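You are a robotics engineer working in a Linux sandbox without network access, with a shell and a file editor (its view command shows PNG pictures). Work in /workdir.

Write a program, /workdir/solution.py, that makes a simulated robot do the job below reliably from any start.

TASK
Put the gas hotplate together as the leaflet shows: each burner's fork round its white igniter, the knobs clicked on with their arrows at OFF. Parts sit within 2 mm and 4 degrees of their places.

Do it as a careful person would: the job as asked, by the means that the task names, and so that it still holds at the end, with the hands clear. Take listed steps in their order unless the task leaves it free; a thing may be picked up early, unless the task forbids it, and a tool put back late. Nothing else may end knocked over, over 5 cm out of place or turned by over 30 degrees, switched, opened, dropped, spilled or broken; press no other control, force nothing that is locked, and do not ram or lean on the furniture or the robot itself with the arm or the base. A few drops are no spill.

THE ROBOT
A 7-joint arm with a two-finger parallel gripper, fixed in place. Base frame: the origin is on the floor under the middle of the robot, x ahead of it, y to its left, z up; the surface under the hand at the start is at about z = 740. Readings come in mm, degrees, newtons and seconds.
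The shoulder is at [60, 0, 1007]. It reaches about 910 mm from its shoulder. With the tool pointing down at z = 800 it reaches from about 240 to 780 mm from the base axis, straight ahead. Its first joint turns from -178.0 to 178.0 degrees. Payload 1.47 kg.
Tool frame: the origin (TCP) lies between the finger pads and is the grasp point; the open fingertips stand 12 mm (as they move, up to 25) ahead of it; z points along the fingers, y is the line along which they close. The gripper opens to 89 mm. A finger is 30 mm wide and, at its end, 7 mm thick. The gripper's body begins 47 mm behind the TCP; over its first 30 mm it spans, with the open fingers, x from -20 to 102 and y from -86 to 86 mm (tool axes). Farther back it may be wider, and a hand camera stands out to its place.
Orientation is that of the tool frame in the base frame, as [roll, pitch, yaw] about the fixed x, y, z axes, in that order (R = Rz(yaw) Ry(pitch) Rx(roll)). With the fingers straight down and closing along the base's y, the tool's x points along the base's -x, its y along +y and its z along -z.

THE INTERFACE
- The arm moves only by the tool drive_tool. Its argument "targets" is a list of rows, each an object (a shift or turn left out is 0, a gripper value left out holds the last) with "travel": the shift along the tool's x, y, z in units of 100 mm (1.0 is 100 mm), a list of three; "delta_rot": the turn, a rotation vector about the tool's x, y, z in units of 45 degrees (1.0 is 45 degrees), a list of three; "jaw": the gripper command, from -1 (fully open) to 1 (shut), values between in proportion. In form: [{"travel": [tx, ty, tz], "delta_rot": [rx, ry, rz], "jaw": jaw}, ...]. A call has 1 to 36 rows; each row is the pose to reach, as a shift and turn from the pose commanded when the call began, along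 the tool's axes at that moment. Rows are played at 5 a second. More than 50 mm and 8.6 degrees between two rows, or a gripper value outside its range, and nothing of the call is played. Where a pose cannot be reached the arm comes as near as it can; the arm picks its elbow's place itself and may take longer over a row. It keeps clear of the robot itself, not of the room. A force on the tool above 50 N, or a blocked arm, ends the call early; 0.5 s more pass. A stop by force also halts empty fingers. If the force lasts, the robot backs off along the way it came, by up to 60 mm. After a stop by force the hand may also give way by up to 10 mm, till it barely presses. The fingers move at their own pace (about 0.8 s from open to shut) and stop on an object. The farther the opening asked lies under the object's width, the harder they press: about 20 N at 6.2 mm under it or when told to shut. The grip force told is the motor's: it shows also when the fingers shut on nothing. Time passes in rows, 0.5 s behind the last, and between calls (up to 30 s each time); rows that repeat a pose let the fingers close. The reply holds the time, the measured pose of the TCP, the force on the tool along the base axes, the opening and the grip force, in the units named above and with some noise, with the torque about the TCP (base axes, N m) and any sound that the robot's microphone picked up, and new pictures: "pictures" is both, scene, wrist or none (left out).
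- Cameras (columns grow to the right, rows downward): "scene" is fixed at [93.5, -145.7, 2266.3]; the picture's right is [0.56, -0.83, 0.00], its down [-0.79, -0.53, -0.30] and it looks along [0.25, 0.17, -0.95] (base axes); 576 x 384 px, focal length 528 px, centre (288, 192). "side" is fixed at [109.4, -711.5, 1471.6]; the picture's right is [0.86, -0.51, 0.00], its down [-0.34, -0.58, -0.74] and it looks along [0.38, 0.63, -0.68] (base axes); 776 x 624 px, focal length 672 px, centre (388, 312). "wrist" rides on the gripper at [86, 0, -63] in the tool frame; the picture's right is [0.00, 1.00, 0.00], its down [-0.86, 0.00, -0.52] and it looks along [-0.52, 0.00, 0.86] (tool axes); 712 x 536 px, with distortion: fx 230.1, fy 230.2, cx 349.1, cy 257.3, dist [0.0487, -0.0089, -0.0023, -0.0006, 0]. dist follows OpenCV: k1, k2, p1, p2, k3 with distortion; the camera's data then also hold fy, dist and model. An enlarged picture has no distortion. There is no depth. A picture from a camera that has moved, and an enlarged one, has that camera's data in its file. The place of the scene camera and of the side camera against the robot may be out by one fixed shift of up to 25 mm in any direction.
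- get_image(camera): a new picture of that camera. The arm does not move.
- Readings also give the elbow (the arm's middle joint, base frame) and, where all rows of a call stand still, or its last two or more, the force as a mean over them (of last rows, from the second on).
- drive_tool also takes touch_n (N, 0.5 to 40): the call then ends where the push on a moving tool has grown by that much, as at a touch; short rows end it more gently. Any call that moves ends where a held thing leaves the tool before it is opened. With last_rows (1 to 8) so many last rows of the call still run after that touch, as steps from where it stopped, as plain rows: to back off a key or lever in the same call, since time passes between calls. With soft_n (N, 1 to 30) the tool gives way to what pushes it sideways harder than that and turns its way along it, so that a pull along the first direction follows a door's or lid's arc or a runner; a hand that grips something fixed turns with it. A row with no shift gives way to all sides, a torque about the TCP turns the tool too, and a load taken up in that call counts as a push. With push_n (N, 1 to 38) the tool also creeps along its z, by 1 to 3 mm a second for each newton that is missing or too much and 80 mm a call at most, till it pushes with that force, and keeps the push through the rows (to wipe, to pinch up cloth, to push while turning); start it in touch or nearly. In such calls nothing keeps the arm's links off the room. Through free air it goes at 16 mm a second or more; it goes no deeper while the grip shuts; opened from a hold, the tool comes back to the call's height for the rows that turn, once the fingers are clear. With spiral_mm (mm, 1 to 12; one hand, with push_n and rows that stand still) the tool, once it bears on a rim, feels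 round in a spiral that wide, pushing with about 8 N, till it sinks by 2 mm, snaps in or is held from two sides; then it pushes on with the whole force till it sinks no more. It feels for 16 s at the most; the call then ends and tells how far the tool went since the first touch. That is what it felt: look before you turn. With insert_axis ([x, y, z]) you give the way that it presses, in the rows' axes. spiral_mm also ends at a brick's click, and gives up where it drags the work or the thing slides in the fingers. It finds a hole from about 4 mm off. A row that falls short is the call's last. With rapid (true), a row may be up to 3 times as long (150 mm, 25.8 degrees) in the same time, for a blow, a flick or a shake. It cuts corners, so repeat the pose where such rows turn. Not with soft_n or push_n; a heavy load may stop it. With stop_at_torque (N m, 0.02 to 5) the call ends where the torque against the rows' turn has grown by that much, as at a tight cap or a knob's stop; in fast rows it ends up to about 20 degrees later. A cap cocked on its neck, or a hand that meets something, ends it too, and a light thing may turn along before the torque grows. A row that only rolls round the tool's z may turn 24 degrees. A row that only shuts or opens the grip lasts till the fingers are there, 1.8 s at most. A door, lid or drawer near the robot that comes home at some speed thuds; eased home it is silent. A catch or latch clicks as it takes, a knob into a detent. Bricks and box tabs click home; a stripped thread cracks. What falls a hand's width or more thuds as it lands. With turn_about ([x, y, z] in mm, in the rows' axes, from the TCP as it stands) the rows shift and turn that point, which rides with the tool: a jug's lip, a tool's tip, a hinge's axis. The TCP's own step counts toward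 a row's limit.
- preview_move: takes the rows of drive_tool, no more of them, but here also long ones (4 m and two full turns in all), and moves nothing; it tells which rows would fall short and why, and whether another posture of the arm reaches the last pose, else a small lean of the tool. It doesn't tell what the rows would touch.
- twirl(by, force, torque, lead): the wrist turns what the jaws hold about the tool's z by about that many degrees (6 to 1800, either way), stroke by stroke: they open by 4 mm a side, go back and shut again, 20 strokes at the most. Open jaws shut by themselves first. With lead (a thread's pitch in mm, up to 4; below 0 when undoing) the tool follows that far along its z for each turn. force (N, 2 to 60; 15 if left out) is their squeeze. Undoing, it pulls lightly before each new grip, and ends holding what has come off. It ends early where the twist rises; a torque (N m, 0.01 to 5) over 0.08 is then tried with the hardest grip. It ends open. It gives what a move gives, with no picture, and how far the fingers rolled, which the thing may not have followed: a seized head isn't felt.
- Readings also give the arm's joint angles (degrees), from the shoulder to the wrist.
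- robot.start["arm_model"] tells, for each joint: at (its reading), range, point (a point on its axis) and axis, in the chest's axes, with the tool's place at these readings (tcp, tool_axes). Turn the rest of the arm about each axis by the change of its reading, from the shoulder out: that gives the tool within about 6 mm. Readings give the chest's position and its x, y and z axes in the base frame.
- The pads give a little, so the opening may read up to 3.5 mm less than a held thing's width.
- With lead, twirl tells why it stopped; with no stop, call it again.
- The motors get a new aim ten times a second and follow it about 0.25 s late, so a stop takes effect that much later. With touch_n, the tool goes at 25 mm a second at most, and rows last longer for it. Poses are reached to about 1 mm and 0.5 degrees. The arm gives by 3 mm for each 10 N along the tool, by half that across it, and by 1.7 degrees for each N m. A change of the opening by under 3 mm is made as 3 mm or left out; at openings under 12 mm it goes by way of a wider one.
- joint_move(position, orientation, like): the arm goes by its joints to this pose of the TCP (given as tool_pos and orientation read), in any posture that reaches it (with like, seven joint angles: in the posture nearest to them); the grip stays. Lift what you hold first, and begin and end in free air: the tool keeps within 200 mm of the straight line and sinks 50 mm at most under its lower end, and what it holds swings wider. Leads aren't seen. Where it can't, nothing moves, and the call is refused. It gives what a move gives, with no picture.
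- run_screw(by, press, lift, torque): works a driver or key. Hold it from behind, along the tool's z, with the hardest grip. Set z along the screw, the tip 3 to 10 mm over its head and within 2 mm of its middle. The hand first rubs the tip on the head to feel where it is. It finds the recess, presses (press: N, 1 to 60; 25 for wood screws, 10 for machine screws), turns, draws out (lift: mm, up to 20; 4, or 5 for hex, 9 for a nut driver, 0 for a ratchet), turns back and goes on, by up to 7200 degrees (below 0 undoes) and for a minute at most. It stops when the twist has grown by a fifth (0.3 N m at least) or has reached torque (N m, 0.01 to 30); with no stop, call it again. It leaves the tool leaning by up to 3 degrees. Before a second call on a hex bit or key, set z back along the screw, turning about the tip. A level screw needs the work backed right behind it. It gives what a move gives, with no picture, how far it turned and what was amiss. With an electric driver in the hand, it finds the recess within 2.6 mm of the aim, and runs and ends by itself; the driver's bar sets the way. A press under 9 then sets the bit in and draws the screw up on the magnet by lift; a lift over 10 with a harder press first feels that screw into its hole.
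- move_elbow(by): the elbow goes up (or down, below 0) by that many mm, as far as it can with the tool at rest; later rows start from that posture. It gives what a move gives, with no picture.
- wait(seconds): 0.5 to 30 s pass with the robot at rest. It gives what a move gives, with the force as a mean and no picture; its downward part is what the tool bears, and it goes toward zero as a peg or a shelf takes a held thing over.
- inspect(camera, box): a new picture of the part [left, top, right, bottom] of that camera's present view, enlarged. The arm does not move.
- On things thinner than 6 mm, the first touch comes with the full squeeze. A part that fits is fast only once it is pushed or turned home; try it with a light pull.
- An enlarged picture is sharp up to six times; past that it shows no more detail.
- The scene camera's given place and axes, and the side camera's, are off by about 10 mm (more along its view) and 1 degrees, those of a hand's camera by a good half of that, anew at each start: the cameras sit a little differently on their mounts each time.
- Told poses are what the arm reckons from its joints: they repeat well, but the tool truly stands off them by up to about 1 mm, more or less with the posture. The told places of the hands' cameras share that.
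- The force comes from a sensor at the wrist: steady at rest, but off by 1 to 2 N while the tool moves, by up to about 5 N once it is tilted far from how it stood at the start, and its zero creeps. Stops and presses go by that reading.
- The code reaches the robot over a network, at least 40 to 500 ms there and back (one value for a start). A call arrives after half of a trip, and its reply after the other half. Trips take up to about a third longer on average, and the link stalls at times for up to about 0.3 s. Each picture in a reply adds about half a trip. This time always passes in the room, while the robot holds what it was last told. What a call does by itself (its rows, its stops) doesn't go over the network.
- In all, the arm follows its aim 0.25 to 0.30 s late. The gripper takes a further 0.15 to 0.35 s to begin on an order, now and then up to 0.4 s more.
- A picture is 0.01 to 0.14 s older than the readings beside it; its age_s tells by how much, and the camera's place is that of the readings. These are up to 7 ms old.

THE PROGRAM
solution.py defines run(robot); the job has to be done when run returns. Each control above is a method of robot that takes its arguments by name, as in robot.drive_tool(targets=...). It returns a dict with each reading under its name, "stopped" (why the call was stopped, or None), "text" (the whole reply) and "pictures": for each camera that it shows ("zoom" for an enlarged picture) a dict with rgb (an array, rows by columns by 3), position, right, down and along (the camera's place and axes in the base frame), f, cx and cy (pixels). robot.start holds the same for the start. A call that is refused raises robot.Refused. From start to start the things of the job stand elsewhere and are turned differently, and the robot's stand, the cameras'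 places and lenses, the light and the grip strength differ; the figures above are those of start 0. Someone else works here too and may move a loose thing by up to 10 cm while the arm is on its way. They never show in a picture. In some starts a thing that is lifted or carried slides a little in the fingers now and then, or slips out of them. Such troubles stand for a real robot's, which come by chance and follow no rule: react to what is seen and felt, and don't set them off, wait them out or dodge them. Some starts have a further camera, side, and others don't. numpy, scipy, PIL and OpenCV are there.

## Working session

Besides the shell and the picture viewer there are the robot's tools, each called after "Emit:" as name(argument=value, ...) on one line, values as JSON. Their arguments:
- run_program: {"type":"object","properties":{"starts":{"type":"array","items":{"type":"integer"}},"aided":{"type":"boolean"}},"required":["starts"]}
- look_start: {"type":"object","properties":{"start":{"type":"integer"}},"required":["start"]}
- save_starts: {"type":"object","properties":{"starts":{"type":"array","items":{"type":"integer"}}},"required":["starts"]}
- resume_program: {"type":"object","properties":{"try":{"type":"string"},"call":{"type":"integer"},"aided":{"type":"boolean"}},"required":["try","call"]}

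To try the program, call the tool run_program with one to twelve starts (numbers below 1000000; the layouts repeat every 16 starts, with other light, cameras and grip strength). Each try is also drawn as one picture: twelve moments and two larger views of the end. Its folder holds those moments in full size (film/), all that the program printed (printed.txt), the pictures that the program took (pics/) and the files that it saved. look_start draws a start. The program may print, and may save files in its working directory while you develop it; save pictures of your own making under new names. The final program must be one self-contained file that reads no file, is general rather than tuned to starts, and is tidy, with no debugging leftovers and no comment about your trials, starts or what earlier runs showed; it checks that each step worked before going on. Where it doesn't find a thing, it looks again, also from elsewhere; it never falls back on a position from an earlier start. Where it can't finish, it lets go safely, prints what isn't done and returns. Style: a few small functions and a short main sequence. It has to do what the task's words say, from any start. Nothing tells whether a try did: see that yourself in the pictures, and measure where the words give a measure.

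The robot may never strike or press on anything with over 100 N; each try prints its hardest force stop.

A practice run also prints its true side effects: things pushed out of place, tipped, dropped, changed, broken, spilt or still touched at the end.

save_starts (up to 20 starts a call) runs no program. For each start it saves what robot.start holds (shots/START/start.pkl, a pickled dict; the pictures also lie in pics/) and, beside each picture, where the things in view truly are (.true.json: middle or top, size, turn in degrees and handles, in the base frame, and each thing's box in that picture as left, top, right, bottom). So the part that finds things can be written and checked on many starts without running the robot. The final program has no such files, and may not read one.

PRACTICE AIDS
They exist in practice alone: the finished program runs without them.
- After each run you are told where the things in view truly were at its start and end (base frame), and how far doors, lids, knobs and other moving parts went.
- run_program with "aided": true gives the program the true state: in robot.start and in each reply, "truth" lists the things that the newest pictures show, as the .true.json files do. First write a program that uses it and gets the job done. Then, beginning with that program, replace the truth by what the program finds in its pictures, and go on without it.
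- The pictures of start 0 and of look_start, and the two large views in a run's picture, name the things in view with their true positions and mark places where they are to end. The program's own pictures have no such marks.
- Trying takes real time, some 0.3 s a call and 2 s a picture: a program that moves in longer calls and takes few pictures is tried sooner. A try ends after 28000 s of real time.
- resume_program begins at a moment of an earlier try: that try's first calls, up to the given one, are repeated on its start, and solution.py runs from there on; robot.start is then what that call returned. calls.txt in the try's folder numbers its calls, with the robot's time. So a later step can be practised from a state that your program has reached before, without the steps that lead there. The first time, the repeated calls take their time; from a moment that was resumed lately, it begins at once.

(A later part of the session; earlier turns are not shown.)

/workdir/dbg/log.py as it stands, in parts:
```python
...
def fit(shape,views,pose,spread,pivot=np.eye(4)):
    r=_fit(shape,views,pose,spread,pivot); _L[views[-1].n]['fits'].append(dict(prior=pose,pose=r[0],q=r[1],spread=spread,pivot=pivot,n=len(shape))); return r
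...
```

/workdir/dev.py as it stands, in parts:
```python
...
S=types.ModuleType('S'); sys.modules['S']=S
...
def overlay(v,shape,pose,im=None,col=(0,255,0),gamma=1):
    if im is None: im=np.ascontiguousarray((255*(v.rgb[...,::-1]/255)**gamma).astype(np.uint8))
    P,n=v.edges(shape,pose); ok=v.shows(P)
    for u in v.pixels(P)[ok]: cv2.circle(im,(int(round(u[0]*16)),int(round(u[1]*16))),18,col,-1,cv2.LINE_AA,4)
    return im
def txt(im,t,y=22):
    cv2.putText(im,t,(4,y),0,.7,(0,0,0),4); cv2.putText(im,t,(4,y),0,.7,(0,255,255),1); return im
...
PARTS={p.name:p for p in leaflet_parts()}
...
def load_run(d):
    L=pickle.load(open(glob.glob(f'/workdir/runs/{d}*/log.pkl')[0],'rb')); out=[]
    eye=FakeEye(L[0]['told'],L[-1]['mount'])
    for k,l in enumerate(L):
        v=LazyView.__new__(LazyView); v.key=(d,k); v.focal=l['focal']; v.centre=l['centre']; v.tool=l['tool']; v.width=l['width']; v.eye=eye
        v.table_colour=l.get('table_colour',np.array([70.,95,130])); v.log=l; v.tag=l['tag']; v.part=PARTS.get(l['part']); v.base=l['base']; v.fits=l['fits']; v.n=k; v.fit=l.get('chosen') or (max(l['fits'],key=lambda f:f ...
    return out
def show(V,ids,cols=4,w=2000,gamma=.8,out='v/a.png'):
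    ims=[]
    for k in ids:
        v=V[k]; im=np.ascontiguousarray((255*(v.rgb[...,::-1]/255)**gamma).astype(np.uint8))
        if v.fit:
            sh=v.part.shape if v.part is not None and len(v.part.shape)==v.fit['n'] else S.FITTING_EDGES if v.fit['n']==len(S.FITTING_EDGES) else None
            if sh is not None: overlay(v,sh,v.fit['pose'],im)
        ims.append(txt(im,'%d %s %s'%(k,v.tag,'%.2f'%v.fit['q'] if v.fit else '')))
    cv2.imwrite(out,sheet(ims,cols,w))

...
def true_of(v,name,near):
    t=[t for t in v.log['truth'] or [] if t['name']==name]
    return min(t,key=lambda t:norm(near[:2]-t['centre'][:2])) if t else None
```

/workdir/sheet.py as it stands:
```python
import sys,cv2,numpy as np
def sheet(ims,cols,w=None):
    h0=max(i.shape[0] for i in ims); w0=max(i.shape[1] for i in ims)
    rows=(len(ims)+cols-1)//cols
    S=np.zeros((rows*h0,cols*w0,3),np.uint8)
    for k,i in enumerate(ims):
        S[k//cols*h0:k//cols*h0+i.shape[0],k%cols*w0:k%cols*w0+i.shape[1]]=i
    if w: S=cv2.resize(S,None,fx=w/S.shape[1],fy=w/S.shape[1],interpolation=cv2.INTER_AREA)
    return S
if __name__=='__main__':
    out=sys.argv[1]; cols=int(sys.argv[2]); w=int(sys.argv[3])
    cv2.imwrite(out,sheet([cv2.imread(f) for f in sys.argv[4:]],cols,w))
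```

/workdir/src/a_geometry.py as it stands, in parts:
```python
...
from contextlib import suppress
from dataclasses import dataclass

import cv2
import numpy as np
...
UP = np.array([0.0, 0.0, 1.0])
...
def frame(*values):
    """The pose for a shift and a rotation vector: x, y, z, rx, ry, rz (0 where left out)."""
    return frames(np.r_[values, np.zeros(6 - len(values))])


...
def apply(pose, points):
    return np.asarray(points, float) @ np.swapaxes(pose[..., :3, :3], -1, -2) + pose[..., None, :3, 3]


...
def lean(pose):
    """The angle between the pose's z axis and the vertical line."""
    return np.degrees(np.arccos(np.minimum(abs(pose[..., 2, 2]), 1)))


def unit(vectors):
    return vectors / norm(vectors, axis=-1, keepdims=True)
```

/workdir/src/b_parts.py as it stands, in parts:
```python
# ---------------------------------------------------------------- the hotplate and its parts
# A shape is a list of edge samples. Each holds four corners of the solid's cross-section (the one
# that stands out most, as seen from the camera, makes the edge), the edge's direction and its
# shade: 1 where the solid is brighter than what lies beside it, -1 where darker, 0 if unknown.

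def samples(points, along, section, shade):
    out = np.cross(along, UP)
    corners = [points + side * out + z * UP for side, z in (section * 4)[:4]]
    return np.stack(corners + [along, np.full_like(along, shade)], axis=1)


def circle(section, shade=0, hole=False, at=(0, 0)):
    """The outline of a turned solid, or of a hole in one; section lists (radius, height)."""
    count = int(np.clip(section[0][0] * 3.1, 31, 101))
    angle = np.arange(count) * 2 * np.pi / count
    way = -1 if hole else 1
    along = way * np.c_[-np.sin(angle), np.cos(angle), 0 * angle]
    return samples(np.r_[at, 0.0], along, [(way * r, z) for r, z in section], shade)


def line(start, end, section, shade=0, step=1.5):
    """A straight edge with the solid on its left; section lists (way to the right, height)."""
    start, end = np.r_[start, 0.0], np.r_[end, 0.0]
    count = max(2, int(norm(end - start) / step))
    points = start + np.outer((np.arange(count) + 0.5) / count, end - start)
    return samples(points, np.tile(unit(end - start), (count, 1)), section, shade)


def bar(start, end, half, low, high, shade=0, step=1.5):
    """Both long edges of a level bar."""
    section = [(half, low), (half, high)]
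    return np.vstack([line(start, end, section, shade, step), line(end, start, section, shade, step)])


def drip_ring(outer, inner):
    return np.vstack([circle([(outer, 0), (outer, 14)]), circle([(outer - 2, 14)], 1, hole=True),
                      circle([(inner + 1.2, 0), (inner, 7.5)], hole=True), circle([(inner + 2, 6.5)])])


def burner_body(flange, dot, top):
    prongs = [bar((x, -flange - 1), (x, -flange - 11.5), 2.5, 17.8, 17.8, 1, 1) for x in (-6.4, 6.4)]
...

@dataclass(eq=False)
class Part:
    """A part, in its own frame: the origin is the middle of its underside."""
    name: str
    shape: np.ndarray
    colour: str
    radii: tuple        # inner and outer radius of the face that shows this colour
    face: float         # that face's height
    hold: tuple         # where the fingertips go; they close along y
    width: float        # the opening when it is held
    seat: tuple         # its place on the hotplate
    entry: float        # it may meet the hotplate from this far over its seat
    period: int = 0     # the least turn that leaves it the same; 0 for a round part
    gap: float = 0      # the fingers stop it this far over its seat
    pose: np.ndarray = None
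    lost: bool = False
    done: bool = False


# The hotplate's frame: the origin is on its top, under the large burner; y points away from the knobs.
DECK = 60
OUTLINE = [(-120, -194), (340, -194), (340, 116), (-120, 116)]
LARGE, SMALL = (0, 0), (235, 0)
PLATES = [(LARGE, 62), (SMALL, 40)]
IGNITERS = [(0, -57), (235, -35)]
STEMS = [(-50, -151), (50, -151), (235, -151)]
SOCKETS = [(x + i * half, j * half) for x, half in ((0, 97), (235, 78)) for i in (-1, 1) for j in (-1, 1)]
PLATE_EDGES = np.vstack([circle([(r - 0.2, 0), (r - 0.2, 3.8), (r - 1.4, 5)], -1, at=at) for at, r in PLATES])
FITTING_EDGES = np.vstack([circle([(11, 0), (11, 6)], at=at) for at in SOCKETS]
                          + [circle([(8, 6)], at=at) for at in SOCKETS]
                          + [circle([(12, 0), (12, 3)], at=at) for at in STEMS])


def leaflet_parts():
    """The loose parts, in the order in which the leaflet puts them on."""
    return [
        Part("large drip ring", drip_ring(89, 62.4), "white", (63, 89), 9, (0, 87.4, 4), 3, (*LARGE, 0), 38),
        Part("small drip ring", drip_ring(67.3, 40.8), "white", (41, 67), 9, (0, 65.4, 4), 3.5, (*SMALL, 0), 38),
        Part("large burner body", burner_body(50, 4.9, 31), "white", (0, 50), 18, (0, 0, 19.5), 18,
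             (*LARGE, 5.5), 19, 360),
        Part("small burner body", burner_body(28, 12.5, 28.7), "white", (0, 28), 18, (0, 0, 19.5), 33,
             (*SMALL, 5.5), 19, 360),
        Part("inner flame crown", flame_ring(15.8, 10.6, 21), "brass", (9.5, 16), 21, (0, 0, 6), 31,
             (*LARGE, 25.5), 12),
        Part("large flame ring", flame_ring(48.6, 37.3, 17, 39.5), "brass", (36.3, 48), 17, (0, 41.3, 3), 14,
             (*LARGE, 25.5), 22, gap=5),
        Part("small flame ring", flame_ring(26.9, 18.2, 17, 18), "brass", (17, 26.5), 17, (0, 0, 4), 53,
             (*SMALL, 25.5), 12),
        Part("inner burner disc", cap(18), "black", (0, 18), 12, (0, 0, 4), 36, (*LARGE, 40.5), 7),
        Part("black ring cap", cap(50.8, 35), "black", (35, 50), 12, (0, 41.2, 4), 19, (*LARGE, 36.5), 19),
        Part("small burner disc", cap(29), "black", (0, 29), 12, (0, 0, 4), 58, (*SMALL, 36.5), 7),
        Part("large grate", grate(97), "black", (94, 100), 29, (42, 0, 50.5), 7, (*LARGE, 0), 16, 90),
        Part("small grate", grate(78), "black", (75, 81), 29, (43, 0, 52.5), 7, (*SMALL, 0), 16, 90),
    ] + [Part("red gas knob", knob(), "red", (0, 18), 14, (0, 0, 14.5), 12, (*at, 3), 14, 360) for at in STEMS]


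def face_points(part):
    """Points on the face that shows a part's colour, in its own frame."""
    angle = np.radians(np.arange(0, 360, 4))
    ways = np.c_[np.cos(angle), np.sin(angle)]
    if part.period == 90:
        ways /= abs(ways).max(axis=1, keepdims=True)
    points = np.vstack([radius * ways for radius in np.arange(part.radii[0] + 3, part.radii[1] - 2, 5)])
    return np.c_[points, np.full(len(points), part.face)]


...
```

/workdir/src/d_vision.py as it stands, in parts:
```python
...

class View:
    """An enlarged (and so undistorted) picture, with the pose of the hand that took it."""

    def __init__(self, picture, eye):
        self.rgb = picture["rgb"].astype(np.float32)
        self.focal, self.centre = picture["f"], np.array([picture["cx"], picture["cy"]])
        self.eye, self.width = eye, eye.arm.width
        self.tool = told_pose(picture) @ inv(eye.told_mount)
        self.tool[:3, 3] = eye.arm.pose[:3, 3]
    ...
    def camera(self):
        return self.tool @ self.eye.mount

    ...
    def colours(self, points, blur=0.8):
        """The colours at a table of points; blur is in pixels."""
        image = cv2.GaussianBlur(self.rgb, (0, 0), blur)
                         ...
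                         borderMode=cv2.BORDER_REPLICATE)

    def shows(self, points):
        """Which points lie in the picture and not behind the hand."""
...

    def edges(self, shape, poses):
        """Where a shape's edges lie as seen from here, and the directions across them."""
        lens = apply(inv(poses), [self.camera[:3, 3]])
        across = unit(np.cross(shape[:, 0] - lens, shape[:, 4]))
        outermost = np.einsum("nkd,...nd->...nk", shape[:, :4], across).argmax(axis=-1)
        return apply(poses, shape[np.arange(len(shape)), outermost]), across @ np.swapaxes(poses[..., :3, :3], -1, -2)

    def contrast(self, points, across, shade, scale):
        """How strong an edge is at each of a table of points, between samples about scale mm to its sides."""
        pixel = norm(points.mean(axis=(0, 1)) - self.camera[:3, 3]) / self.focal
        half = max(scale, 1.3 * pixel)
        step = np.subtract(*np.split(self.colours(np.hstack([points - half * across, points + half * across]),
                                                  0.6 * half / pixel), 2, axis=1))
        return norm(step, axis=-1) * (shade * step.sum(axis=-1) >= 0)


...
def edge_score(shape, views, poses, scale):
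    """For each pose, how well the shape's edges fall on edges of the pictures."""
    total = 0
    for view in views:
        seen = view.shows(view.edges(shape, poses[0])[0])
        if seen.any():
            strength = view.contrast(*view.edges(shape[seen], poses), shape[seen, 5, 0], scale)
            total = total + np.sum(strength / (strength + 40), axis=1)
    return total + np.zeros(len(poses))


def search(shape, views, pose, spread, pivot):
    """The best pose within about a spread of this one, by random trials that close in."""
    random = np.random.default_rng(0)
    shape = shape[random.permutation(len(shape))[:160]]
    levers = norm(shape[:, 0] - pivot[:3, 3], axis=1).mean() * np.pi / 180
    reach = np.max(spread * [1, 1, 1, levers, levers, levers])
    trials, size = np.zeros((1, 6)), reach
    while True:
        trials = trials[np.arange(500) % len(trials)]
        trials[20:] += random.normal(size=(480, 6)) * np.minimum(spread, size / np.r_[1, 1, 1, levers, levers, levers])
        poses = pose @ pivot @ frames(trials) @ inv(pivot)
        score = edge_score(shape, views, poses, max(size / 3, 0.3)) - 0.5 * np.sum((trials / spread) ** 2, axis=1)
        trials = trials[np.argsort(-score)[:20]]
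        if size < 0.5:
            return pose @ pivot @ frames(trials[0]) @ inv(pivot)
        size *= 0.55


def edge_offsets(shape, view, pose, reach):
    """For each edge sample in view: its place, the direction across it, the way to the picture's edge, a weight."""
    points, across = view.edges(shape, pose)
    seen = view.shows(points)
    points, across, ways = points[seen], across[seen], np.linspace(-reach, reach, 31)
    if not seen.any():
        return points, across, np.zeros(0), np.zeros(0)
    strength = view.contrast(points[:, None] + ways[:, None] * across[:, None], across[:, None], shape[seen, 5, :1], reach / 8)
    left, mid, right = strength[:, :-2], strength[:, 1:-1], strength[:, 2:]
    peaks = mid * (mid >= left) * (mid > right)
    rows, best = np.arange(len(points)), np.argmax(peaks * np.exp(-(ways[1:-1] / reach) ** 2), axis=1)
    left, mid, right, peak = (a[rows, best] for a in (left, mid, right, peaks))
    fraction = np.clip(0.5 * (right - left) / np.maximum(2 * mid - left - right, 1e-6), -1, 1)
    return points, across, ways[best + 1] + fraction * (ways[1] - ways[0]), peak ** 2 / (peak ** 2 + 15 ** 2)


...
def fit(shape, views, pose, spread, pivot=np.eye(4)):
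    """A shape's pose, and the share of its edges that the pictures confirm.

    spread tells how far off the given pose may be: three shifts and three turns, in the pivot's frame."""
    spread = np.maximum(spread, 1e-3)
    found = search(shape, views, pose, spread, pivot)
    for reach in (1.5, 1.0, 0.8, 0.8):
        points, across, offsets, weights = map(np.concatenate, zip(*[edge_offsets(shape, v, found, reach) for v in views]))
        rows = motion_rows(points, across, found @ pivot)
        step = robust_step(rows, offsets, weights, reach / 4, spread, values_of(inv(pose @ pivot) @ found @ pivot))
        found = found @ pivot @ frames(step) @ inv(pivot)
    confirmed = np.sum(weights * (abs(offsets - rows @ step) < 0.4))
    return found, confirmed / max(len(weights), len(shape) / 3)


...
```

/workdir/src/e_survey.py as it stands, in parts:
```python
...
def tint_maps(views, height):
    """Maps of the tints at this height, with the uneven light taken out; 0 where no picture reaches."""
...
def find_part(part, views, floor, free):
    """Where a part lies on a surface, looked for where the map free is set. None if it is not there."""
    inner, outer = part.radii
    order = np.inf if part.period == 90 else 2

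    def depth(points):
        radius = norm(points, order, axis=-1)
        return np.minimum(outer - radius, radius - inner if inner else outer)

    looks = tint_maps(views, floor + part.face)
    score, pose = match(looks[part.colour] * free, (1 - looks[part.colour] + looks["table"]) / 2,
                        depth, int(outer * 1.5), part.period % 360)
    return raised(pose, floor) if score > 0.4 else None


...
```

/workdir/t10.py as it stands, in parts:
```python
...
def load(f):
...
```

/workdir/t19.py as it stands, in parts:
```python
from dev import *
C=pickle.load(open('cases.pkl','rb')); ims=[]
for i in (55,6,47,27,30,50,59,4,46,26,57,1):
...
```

View /workdir/v/a.png

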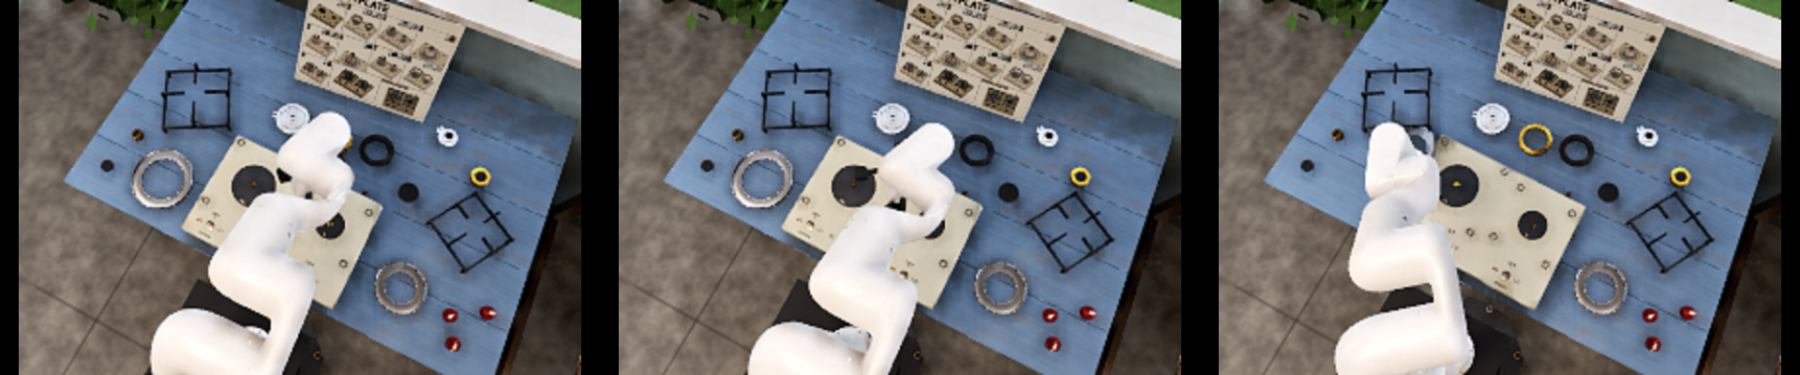

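```bash
cd /workdir && rm -rf src_v17 && cp -r src src_v17 && grep -h "spiral_mm" runs/017_start104/log.txt | sed 's/.*two sides//' ; grep -h -A12 "drip ring$" runs/01[57]*/log.txt | grep "fit measure_load" | grep -o "tilt [0-9]*/[0-9]*" | sort | uniq -c; cat > t20.py <<'E'
from dev import *
# radial edge profiles of undersides, using the true centre
C=pickle.load(open('cases.pkl','rb'))
for i,H,zs in ((55,31.2,(0,14)),(47,14,(0,6)),(61,14,(0,6)),(6,17,(0,))):
    c=C[i]; V=load_run(c['run']); views=[V[k] for k in c['close']]; t=c['truth']; part=PARTS[t['name']]
    R={55:50,47:29,61:18,6:48.6}[i]; zf={55:14,47:6,61:6,6:0}[i]
    best=max((fit(circle([(R,H-zf),(R,H-zf-4)]),views,frame(t['centre'][0]+dx,t['centre'][1]+dy,740),(3,3,1,1,1,0)) for dx in(-4,4) for dy in(-4,4)),key=lambda f:f[1]); print(t['name'],best[0][:3,3],best[1])
    for z in zs:
        rs=np.arange(3,R+2,.25); sc=np.array([edge_score(circle([(r,H-z)]),views,best[0][None],.3)[0]/len(circle([(r,0)]))/3 for r in rs])
        pk=[(rs[k],round(sc[k],2)) for k in range(1,len(rs)-1) if sc[k]>=sc[k-1] and sc[k]>sc[k+1] and sc[k]>.18]; print('  z',z,[(float(a),float(b)) for a,b in pk])
E
python t20.py
```

```text
 {'the tool went since the first touch': [-0.8, -0.6, -9.5]} t 402.2
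 {'the tool went since the first touch': [-0.5, -0.4, -9.3]} t 439.9
 {'the tool went since the first touch': [-0.4, -0.6, -1.0], 'heard': 'snap'} t 478.4
      1 tilt 1/0
      7 tilt 1/1
      2 tilt 2/1
      2 tilt 2/2
      1 tilt 2/3
      1 tilt 3/2
      5 tilt 3/3
      2 tilt 4/4
      1 tilt 5/5
large burner body [733.   218.69 736.59] 0.6953059
  z 0 [(4.5, 0.29), (7.5, 0.45), (9.25, 0.56), (9.75, 0.55), (10.25, 0.55), (11.25, 0.54), (13.0, 0.52), (45.5, 0.35), (46.0, 0.35), (47.75, 0.33), (49.75, 0.23)]
  z 14 [(3.5, 0.32), (6.25, 0.42), (8.25, 0.51), (10.25, 0.45), (11.25, 0.47), (12.25, 0.49), (13.0, 0.51), (15.0, 0.37), (16.0, 0.34), (49.75, 0.67)]
small burner disc [ 625.65 -212.03  741.52] 0.96625704
  z 0 [(15.25, 0.43), (16.25, 0.26), (26.5, 0.27), (29.5, 0.27), (30.5, 0.26)]
  z 6 [(16.25, 0.19), (17.75, 0.23), (29.0, 0.6)]
inner burner disc [517.86 370.76 740.17] 0.9042177
  z 0 [(7.75, 0.47), (8.75, 0.32), (16.0, 0.25), (18.75, 0.26)]
  z 6 [(9.0, 0.23), (10.0, 0.28), (18.0, 0.57)]
large flame ring [669.93 109.29 740.93] 0.9261124
  z 0 [(24.75, 0.19), (26.75, 0.2), (27.5, 0.21), (28.25, 0.22), (30.75, 0.22), (31.75, 0.23), (32.5, 0.23), (33.5, 0.25), (38.25, 0.57), (39.75, 0.73), (44.75, 0.37), (48.75, 0.7)]
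```

```bash
cd /workdir && python - <<'E'
p='src/b_parts.py'; s=open(p).read()
head=s[:s.index('@dataclass')]
new='''# ---------------------------------------------------------------- the hotplate and its parts
# A shape is a list of edge samples. Each holds four corners of the solid's cross-section (the one
# that stands out most, as seen from the camera, makes the edge), the edge's direction, its shade
# (1 where the solid is brighter than what lies beside it, -1 where darker, 0 if unknown) and the
# side from which it is seen.

TOP, BOTH, BOTTOM = 1, 0, -1


def samples(points, along, section, side, shade):
    out = np.cross(along, UP)
    corners = [points + way * out + z * UP for way, z in (section * 4)[:4]]
    return np.stack(corners + [along, np.tile((shade, side, 0), (len(along), 1))], axis=1)


def circle(section, side=BOTH, shade=0, hole=False, at=(0, 0)):
    """The outline of a turned solid, or of a hole in one; section lists (radius, height)."""
    count = int(np.clip(section[0][0] * 3.1, 31, 101))
    angle = np.arange(count) * 2 * np.pi / count
    way = -1 if hole else 1
    along = way * np.c_[-np.sin(angle), np.cos(angle), 0 * angle]
    return samples(np.r_[at, 0.0], along, [(way * r, z) for r, z in section], side, shade)


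def line(start, end, section, side, shade, step):
    """A straight edge with the solid on its left; section lists (way to the right, height)."""
    start, end = np.r_[start, 0.0], np.r_[end, 0.0]
    count = max(2, int(norm(end - start) / step))
    points = start + np.outer((np.arange(count) + 0.5) / count, end - start)
    return samples(points, np.tile(unit(end - start), (count, 1)), section, side, shade)


def bar(start, end, half, low, high, shade, step):
    """Both long edges of a level bar."""
    return np.vstack([line(a, b, [(half, low), (half, high)], BOTH, shade, step) for a, b in ((start, end), (end, start))])


def drip_ring(outer, inner):
    return np.vstack([circle([(outer, 0), (outer, 14)]), circle([(outer - 2, 14)], TOP, 1, hole=True),
                      circle([(inner + 1.2, 0), (inner, 7.5)], hole=True), circle([(inner + 2, 6.5)], TOP)])


def burner_body(flange, dot, top):
    prongs = [bar((x, -flange - 1), (x, -flange - 11.5), 2.5, 17.8, 17.8, 1, 1) for x in (-6.4, 6.4)]
    tips = [line((x - 2, -flange - 12.1), (x + 2, -flange - 12.1), [(0, 17.8)], BOTH, 1, 1) for x in (-6.4, 6.4)]
    return np.vstack([circle([(flange, 17.8)], TOP), circle([(flange, 14), (flange, 17.8)]), circle([(dot, top)], TOP, -1),
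                      circle([(13, 1), (13, 14)], BOTTOM), circle([(7.5, 0)], BOTTOM, hole=True)] + prongs + tips)


def flame_ring(outer, inner, top, bore):
    return np.vstack([circle([(outer, 0), (outer, top)]), circle([(bore, 0), (inner, top)], hole=True),
                      circle([(outer, top)], TOP), circle([(inner, top)], TOP, hole=True),
                      circle([(outer, 0)], BOTTOM), circle([(bore, 0)], BOTTOM, hole=True)])


def cap(outer, boss, inner=None):
    edges = [circle([(outer, 6), (outer, 12), (outer - 2, 14)], BOTH, -1), circle([(outer - 2, 14)], TOP),
             circle([(boss, 0)], BOTTOM), circle([(boss + 1, 0), (boss + 1, 6)], BOTTOM)]
    if inner:
        edges.append(circle([(inner, 14)], TOP, hole=True))
        edges.append(circle([(inner, 0), (inner, 14)], BOTTOM, hole=True))
    return np.vstack(edges)


def grate(half):
    edges = []
    for x, y in ((1, 0), (0, 1), (-1, 0), (0, -1)):
        out, side = np.array([x, y]), np.array([-y, x])
        edges.append(bar(half * out - (half - 6) * side, half * out + (half - 6) * side, 3.3, 25.3, 31.5, -1, 7))
        edges.append(bar(32 * out, (half - 5) * out, 3.4, 58.3, 66, -1, 5))
        edges.append(circle([(4, 0), (4, 12)], BOTTOM, -1, at=half * (out + side))[::4])
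    return np.vstack(edges)


def knob():
    arrow = [(0, 14.3), (-4.5, 5.5), (-1.9, 5.5), (-1.9, -2.8), (1.9, -2.8), (1.9, 5.5), (4.5, 5.5)]
    edges = [line(a, b, [(0, 27.1)], TOP, 1, 1) for a, b in zip(arrow, arrow[1:] + arrow[:1])]
    return np.vstack(edges + [circle([(17.9, 0), (17.9, 12), (15.9, 14)]), circle([(3.5, 0)], BOTTOM, 1, hole=True)])


'''
s=new+s[len(head):]
s=s.replace('''    gap: float = 0      # the fingers stop it this far over its seat
    pose: np.ndarray = None
    lost: bool = False
    done: bool = False
''','''    gap: float = 0      # the fingers stop it this far over its seat
    pose: np.ndarray = None
    lost: bool = False
    done: bool = False

    def depth(self, points):
        """How far points (x, y) lie inside the face that shows the part's colour."""
        inner, outer = self.radii
        radius = norm(points, np.inf if self.period == 90 else 2, axis=-1)
        return np.minimum(outer - radius, radius - inner if inner else outer)

    @cached_property
    def face_points(self):
        grid = np.mgrid[-99.5:100:3, -99.5:100:3].reshape(2, -1).T
        points = np.insert(grid[self.depth(grid) > 1], 2, self.face, axis=1)
        if self.colour == "red":
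            points = np.vstack([points, np.mgrid[-4:5:8, -15:16:2, 17:26:4].reshape(3, -1).T])
        return points

    @cached_property
    def points(self):
        """Points all over the part."""
        return np.unique(np.vstack([self.shape[:, :4].reshape(-1, 3), self.face_points]).round(), axis=0)
''')
s=s[:s.index('def face_points(part)')]+s[s.index('TILTS ='):]
s=s.replace('(r - 1.4, 5)], -1, at=at)','(r - 1.4, 5)], shade=-1, at=at)')
s=s.replace('flame_ring(15.8, 10.6, 21)','flame_ring(15.8, 10.6, 21, 10.4)').replace('cap(18)','cap(18, 7.8)').replace('cap(50.8, 35)','cap(50.8, 37, 35)').replace('cap(29)','cap(29, 15.2)')
open(p,'w').write(s)
p='src/a_geometry.py'; s=open(p).read()
s=s.replace('from dataclasses import dataclass\n','from dataclasses import dataclass\nfrom functools import cached_property\n')
s=s.replace('''    """The angle between the pose's z axis and the vertical line."""
    return np.degrees(np.arccos(np.minimum(abs(pose[..., 2, 2]), 1)))''','''    """The angle by which the pose's z axis is tipped from upright."""
    return np.degrees(np.arccos(np.clip(pose[..., 2, 2], -1, 1)))''')
open(p,'w').write(s)

p='src/d_vision.py'; s=open(p).read()
a=s.index('    def edges(self'); b=s.index('    def contrast')
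s=s[:a]+'''    def edges(self, shape, poses):
        """Where a shape's edges lie as seen from here, the directions across them, and which face the camera."""
        lens = apply(inv(poses), [self.camera[:3, 3]])
        above = np.where(lens[..., 2] > shape[:, 0, 2], 1, -1)
        across = unit(np.cross(shape[:, 0] - lens, shape[:, 4])) * above[..., None]
        outermost = np.einsum("nkd,...nd->...nk", shape[:, :4], across).argmax(axis=-1)
        return (apply(poses, shape[np.arange(len(shape)), outermost]), across @ np.swapaxes(poses[..., :3, :3], -1, -2),
                above * shape[:, 5, 1] >= 0)

'''+s[b:]
s=s.replace('''        seen = view.shows(view.edges(shape, poses[0])[0])
        if seen.any():
            strength = view.contrast(*view.edges(shape[seen], poses), shape[seen, 5, 0], scale)''','''        points, _, facing = view.edges(shape, poses[0])
        seen = facing & view.shows(points)
        if seen.any():
            strength = view.contrast(*view.edges(shape[seen], poses)[:2], shape[seen, 5, 0], scale)''')
s=s.replace('''    points, across = view.edges(shape, pose)
    seen = view.shows(points)''','''    points, across, facing = view.edges(shape, pose)
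    seen = facing & view.shows(points)''')
s=s.replace('shape = shape[random.permutation(len(shape))[:160]]','shape = shape[random.permutation(len(shape))[:220]]')
s=s.replace('max(len(weights), len(shape) / 3)','max(len(weights), len(shape) / 4)')
open(p,'w').write(s)
import re,glob
for p in glob.glob('src/*.py'):
    s=open(p).read()
    s=re.sub(r'solid_points\(([a-z.]+)\)',r'\1.points',s); s=re.sub(r'(?<![.\w])face_points\(part\)',r'part.face_points',s)
    open(p,'w').write(s)
p='src/e_survey.py'; s=open(p).read()
a=s.index('    inner, outer = part.radii\n'); b=s.index('    looks = tint_maps(views, floor')
s=s[:a]+s[b:]
s=s.replace("depth, int(outer * 1.5), part.period % 360)","part.depth, int(part.radii[1] * 1.5), part.period % 360)")
open(p,'w').write(s)
s=open('dev.py').read()
s=s.replace("P,n=v.edges(shape,pose); ok=v.shows(P)","P,n,f=v.edges(shape,pose); ok=v.shows(P)&f")
s=s.replace("sh=v.part.shape if v.part is not None and len(v.part.shape)==v.fit['n'] else S.FITTING_EDGES if v.fit['n']==len(S.FITTING_EDGES) else None","sh=S.FITTING_EDGES if v.fit['n']==len(S.FITTING_EDGES) else v.part.shape if v.part is not None else None")
open('dev.py','w').write(s)
E
cat > t21.py <<'E'
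# regression: refit all routine measurements of a run with the present shapes
from dev import *
import collections,sys
Q=collections.defaultdict(list); H={'drip':7,'large burner body':15.6,'small burner body':14.5,'crown':10.5,'flame ring':8.5,'disc':7,'cap':7,'grate':33.8,'knob':13.6}
for d in sorted(glob.glob('runs/017*'))[2:]:
    V=load_run(d[5:])
    for v in V:
        if v.tag in('measure','measure_load') and v.fits and (len(sys.argv)<2 or any(a in v.part.name for a in sys.argv[1:])):
            f=v.fits[0]; p=v.part
            pose,q=fit(p.shape,[v],f['prior'],np.array(f['spread']),f['pivot'])
            h=[b for a,b in H.items() if a in p.name][0]; cen=lambda P:apply(P,[(0,-6.05*('body' in p.name),h)])[0]
            t=true_of(v,p.name,pose[:3,3])
            if t is None or t['tilt']>5: continue
            kind='load' if v.tag!='measure' else 'seat' if f['spread'][2]==1.5 else 'table'
            Q[p.name,kind].append((f['q'],q,norm((cen(f['pose'])-t['centre'])[:2]),norm((cen(pose)-t['centre'])[:2]),abs(cen(pose)-t['centre'])[2],lean(pose)))
for k,q in Q.items(): q=np.array(q); print('%-20s %-5s'%k,'q old %.2f-%.2f new %.2f-%.2f'%(q[:,0].min(),q[:,0].max(),q[:,1].min(),q[:,1].max()),'err old %.1f/%.1f new %.1f/%.1f z %.1f lean %.1f'%(q[:,2].mean(),q[:,2].max(),q[:,3].mean(),q[:,3].max(),q[:,4].max(),q[:,5].max()))
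E
time python t21.py crown flame disc cap
```

```text
inner flame crown    table q old 0.61-0.76 new 0.58-0.73 err old 0.7/1.6 new 0.7/1.6 z 2.0 lean 1.1
inner flame crown    load  q old 0.62-0.78 new 0.58-0.74 err old 0.6/1.2 new 0.5/1.2 z 1.3 lean 2.0
inner flame crown    seat  q old 0.67-0.81 new 0.65-0.76 err old 0.7/1.2 new 0.7/1.2 z 1.6 lean 1.6
large flame ring     table q old 0.42-0.62 new 0.41-0.61 err old 0.8/1.9 new 0.8/1.9 z 2.4 lean 1.4
large flame ring     load  q old 0.59-0.70 new 0.60-0.69 err old 0.9/1.9 new 1.0/1.9 z 1.6 lean 3.8
large flame ring     seat  q old 0.58-0.66 new 0.57-0.66 err old 0.8/1.8 new 0.6/1.6 z 1.8 lean 0.6
small flame ring     table q old 0.54-0.71 new 0.54-0.70 err old 0.9/1.8 new 0.9/1.8 z 2.0 lean 0.0
small flame ring     load  q old 0.63-0.78 new 0.66-0.79 err old 0.6/1.3 new 0.6/1.2 z 0.7 lean 3.0
small flame ring     seat  q old 0.63-0.72 new 0.61-0.73 err old 0.8/1.5 new 0.8/1.5 z 0.8 lean 2.0
inner burner disc    table q old 0.84-0.98 new 0.62-0.89 err old 0.7/1.7 new 0.7/1.7 z 1.4 lean 0.0
inner burner disc    load  q old 0.87-0.98 new 0.58-0.81 err old 0.6/1.5 new 0.6/1.5 z 1.1 lean 0.8
inner burner disc    seat  q old 0.95-0.98 new 0.79-0.85 err old 0.7/1.4 new 0.7/1.4 z 1.2 lean 0.3
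black ring cap       table q old 0.84-0.93 new 0.77-0.85 err old 0.7/1.6 new 0.7/1.6 z 2.2 lean 0.0
black ring cap       load  q old 0.88-0.93 new 0.78-0.84 err old 0.8/1.4 new 0.7/1.5 z 1.3 lean 3.9
black ring cap       seat  q old 0.79-0.89 new 0.74-0.83 err old 0.7/1.3 new 0.7/1.3 z 1.8 lean 0.4
small burner disc    table q old 0.88-0.97 new 0.69-0.77 err old 0.7/1.6 new 0.7/1.6 z 1.5 lean 0.0
small burner disc    load  q old 0.61-0.85 new 0.42-0.66 err old 0.7/1.1 new 1.4/3.2 z 5.8 lean 3.0
small burner disc    seat  q old 0.41-0.92 new 0.53-0.76 err old 0.7/1.2 new 0.8/1.2 z 0.8 lean 0.6
real	0m15.936s
user	0m15.736s
sys	0m0.830s
```

```bash
cd /workdir && cat > t22.py <<'E'
from dev import *
ims=[]
for d in sorted(glob.glob('runs/017*'))[2:]:
    V=load_run(d[5:])
    for v in V:
        if v.tag=='measure_load' and 'small burner disc' in v.part.name:
            f=v.fits[0]; p=v.part; pose,q=fit(p.shape,[v],f['prior'],np.array(f['spread']),f['pivot']); t=true_of(v,p.name,pose[:3,3])
            e=apply(pose,[(0,0,7)])[0]-t['centre']
            if len(ims)<6 and (norm(e)>2 or len(ims)<1): ims.append(txt(overlay(v,p.shape,pose,gamma=.55),'%s q%.2f %s'%(d[-3:],q,e)))
cv2.imwrite('v/a.png',sheet(ims,3,2000))
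E
python t22.py
```

```text
(no output)
```

View /workdir/v/a.png

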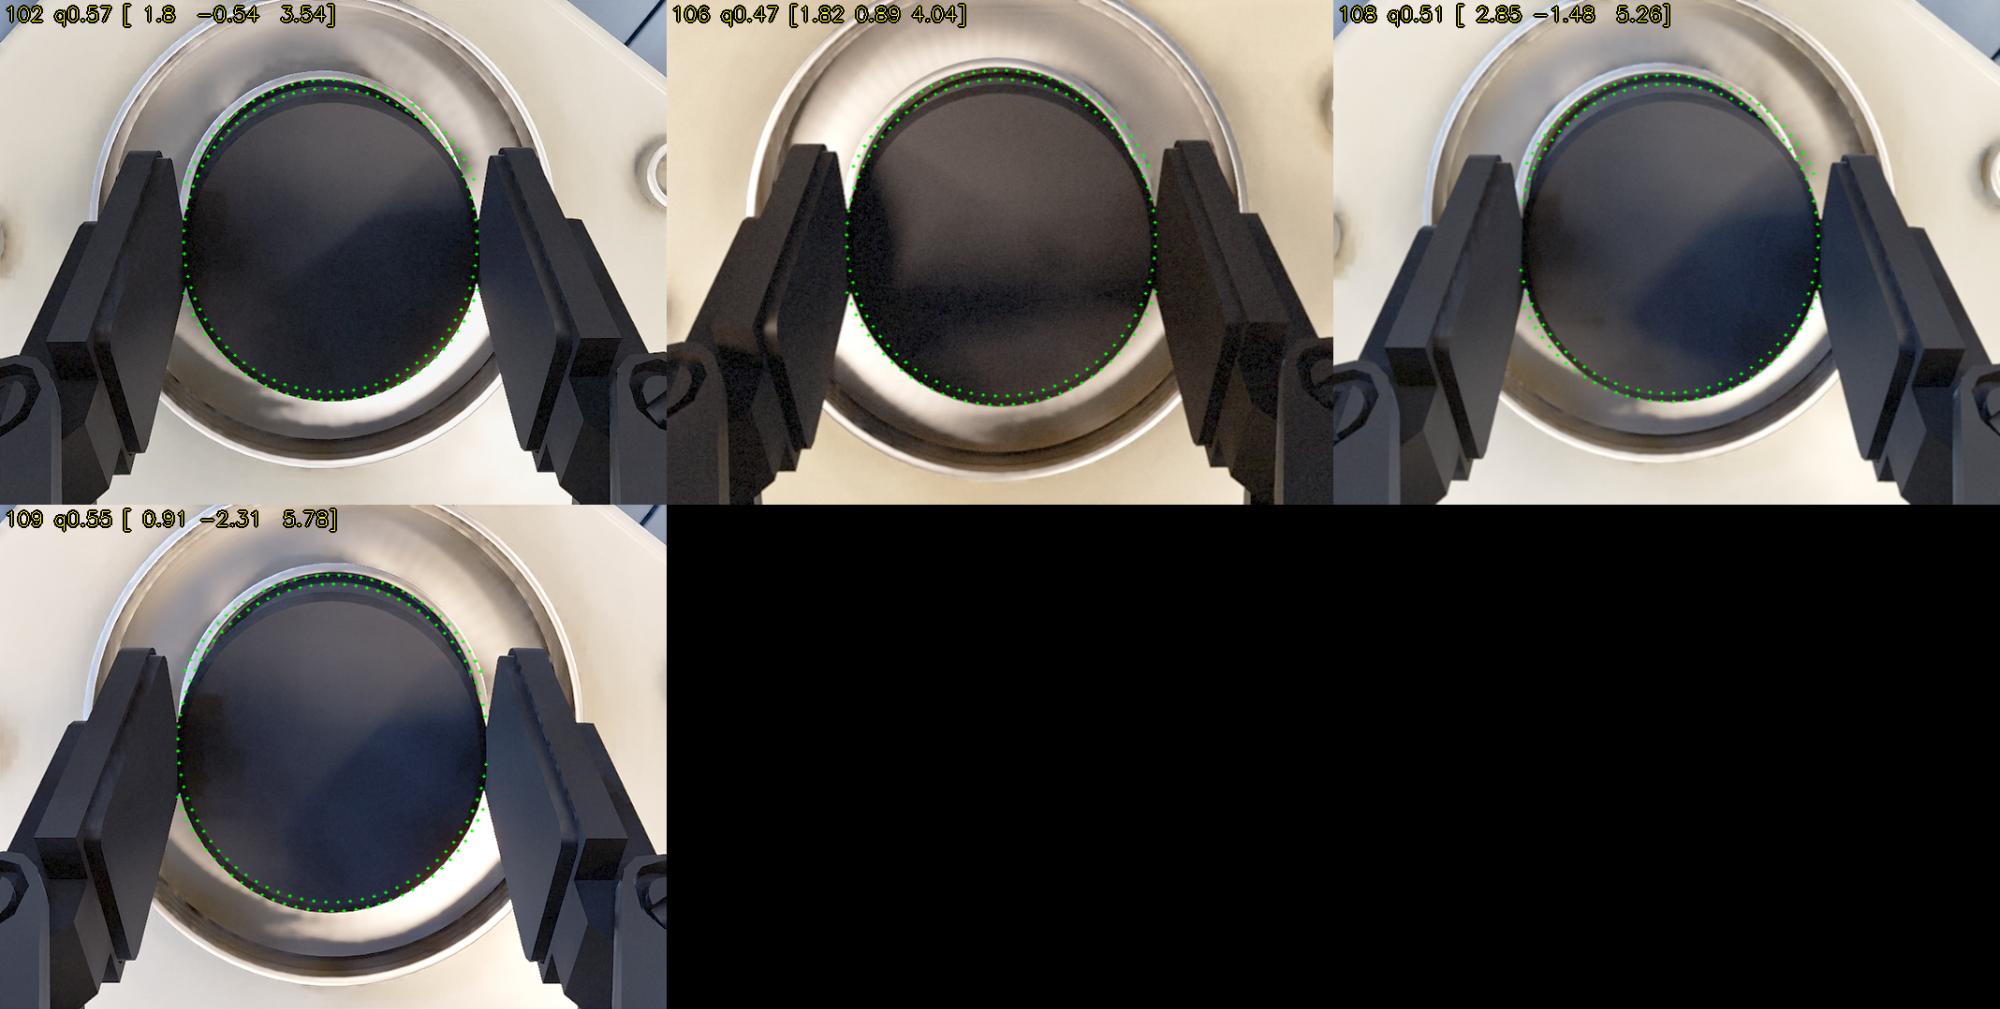

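```bash
cd /workdir && sed -i 's/circle(\[(outer - 2, 14)\], TOP),/circle([(outer - 2, 14)], TOP, 1),/' src/b_parts.py && python t21.py disc cap && python - <<'E'
p='/workdir/src/d_vision.py'; s=open(p).read()
s=s.replace('''        step = np.subtract(*np.split(self.colours(np.hstack([points - half * across, points + half * across]),
                                                  0.6 * half / pixel), 2, axis=1))
''','''        inner, outer = np.split(self.colours(np.hstack([points - half * across, points + half * across]), 0.6 * half / pixel), 2, axis=1)
        step = (inner - outer) * (1 + 50 / (15 + np.maximum(inner, outer).max(axis=-1, keepdims=True)) * DARK)
''').replace('class View:','DARK = 1\n\n\nclass View:')
open(p,'w').write(s)
E
for k in 1 2; do sed -i "s/^DARK = .*/DARK = $k/" src/d_vision.py; echo DARK $k; python t21.py disc cap; done
```

```text
inner burner disc    table q old 0.84-0.98 new 0.66-0.89 err old 0.7/1.7 new 0.7/1.7 z 1.4 lean 0.0
inner burner disc    load  q old 0.87-0.98 new 0.47-0.63 err old 0.6/1.5 new 0.7/1.5 z 1.0 lean 0.7
inner burner disc    seat  q old 0.95-0.98 new 0.80-0.86 err old 0.7/1.4 new 0.7/1.4 z 1.2 lean 0.2
black ring cap       table q old 0.84-0.93 new 0.69-0.80 err old 0.7/1.6 new 0.7/1.6 z 2.1 lean 0.0
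black ring cap       load  q old 0.88-0.93 new 0.67-0.72 err old 0.8/1.4 new 0.7/1.5 z 1.2 lean 3.9
black ring cap       seat  q old 0.79-0.89 new 0.71-0.81 err old 0.7/1.3 new 0.7/1.3 z 1.8 lean 0.3
small burner disc    table q old 0.88-0.97 new 0.73-0.77 err old 0.7/1.6 new 0.7/1.6 z 1.5 lean 0.0
small burner disc    load  q old 0.61-0.85 new 0.39-0.57 err old 0.7/1.1 new 0.7/1.1 z 1.1 lean 0.7
small burner disc    seat  q old 0.41-0.92 new 0.53-0.78 err old 0.7/1.2 new 0.8/1.2 z 0.8 lean 0.6
DARK 1
inner burner disc    table q old 0.84-0.98 new 0.87-0.96 err old 0.7/1.7 new 0.7/1.7 z 1.4 lean 0.0
inner burner disc    load  q old 0.87-0.98 new 0.63-0.74 err old 0.6/1.5 new 0.7/1.5 z 1.2 lean 0.7
inner burner disc    seat  q old 0.95-0.98 new 0.87-0.94 err old 0.7/1.4 new 0.7/1.4 z 1.1 lean 0.2
black ring cap       table q old 0.84-0.93 new 0.77-0.88 err old 0.7/1.6 new 0.7/1.6 z 2.0 lean 0.0
black ring cap       load  q old 0.88-0.93 new 0.75-0.81 err old 0.8/1.4 new 0.7/1.5 z 1.2 lean 3.9
black ring cap       seat  q old 0.79-0.89 new 0.78-0.86 err old 0.7/1.3 new 0.7/1.3 z 1.8 lean 0.3
small burner disc    table q old 0.88-0.97 new 0.84-0.91 err old 0.7/1.6 new 0.7/1.6 z 1.5 lean 0.0
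small burner disc    load  q old 0.61-0.85 new 0.47-0.78 err old 0.7/1.1 new 0.7/1.1 z 1.1 lean 0.8
small burner disc    seat  q old 0.41-0.92 new 0.75-0.87 err old 0.7/1.2 new 0.8/1.2 z 0.8 lean 0.7
DARK 2
inner burner disc    table q old 0.84-0.98 new 0.92-0.98 err old 0.7/1.7 new 0.7/1.7 z 1.4 lean 0.0
inner burner disc    load  q old 0.87-0.98 new 0.71-0.80 err old 0.6/1.5 new 0.7/1.5 z 1.2 lean 0.7
inner burner disc    seat  q old 0.95-0.98 new 0.91-0.97 err old 0.7/1.4 new 0.7/1.4 z 1.1 lean 0.2
black ring cap       table q old 0.84-0.93 new 0.81-0.91 err old 0.7/1.6 new 0.7/1.6 z 2.0 lean 0.0
black ring cap       load  q old 0.88-0.93 new 0.80-0.84 err old 0.8/1.4 new 0.7/1.5 z 1.2 lean 3.9
black ring cap       seat  q old 0.79-0.89 new 0.81-0.88 err old 0.7/1.3 new 0.7/1.3 z 1.8 lean 0.3
small burner disc    table q old 0.88-0.97 new 0.89-0.95 err old 0.7/1.6 new 0.7/1.6 z 1.5 lean 0.0
small burner disc    load  q old 0.61-0.85 new 0.53-0.86 err old 0.7/1.1 new 0.7/1.1 z 1.2 lean 0.8
small burner disc    seat  q old 0.41-0.92 new 0.81-0.91 err old 0.7/1.2 new 0.8/1.2 z 0.8 lean 0.7
```

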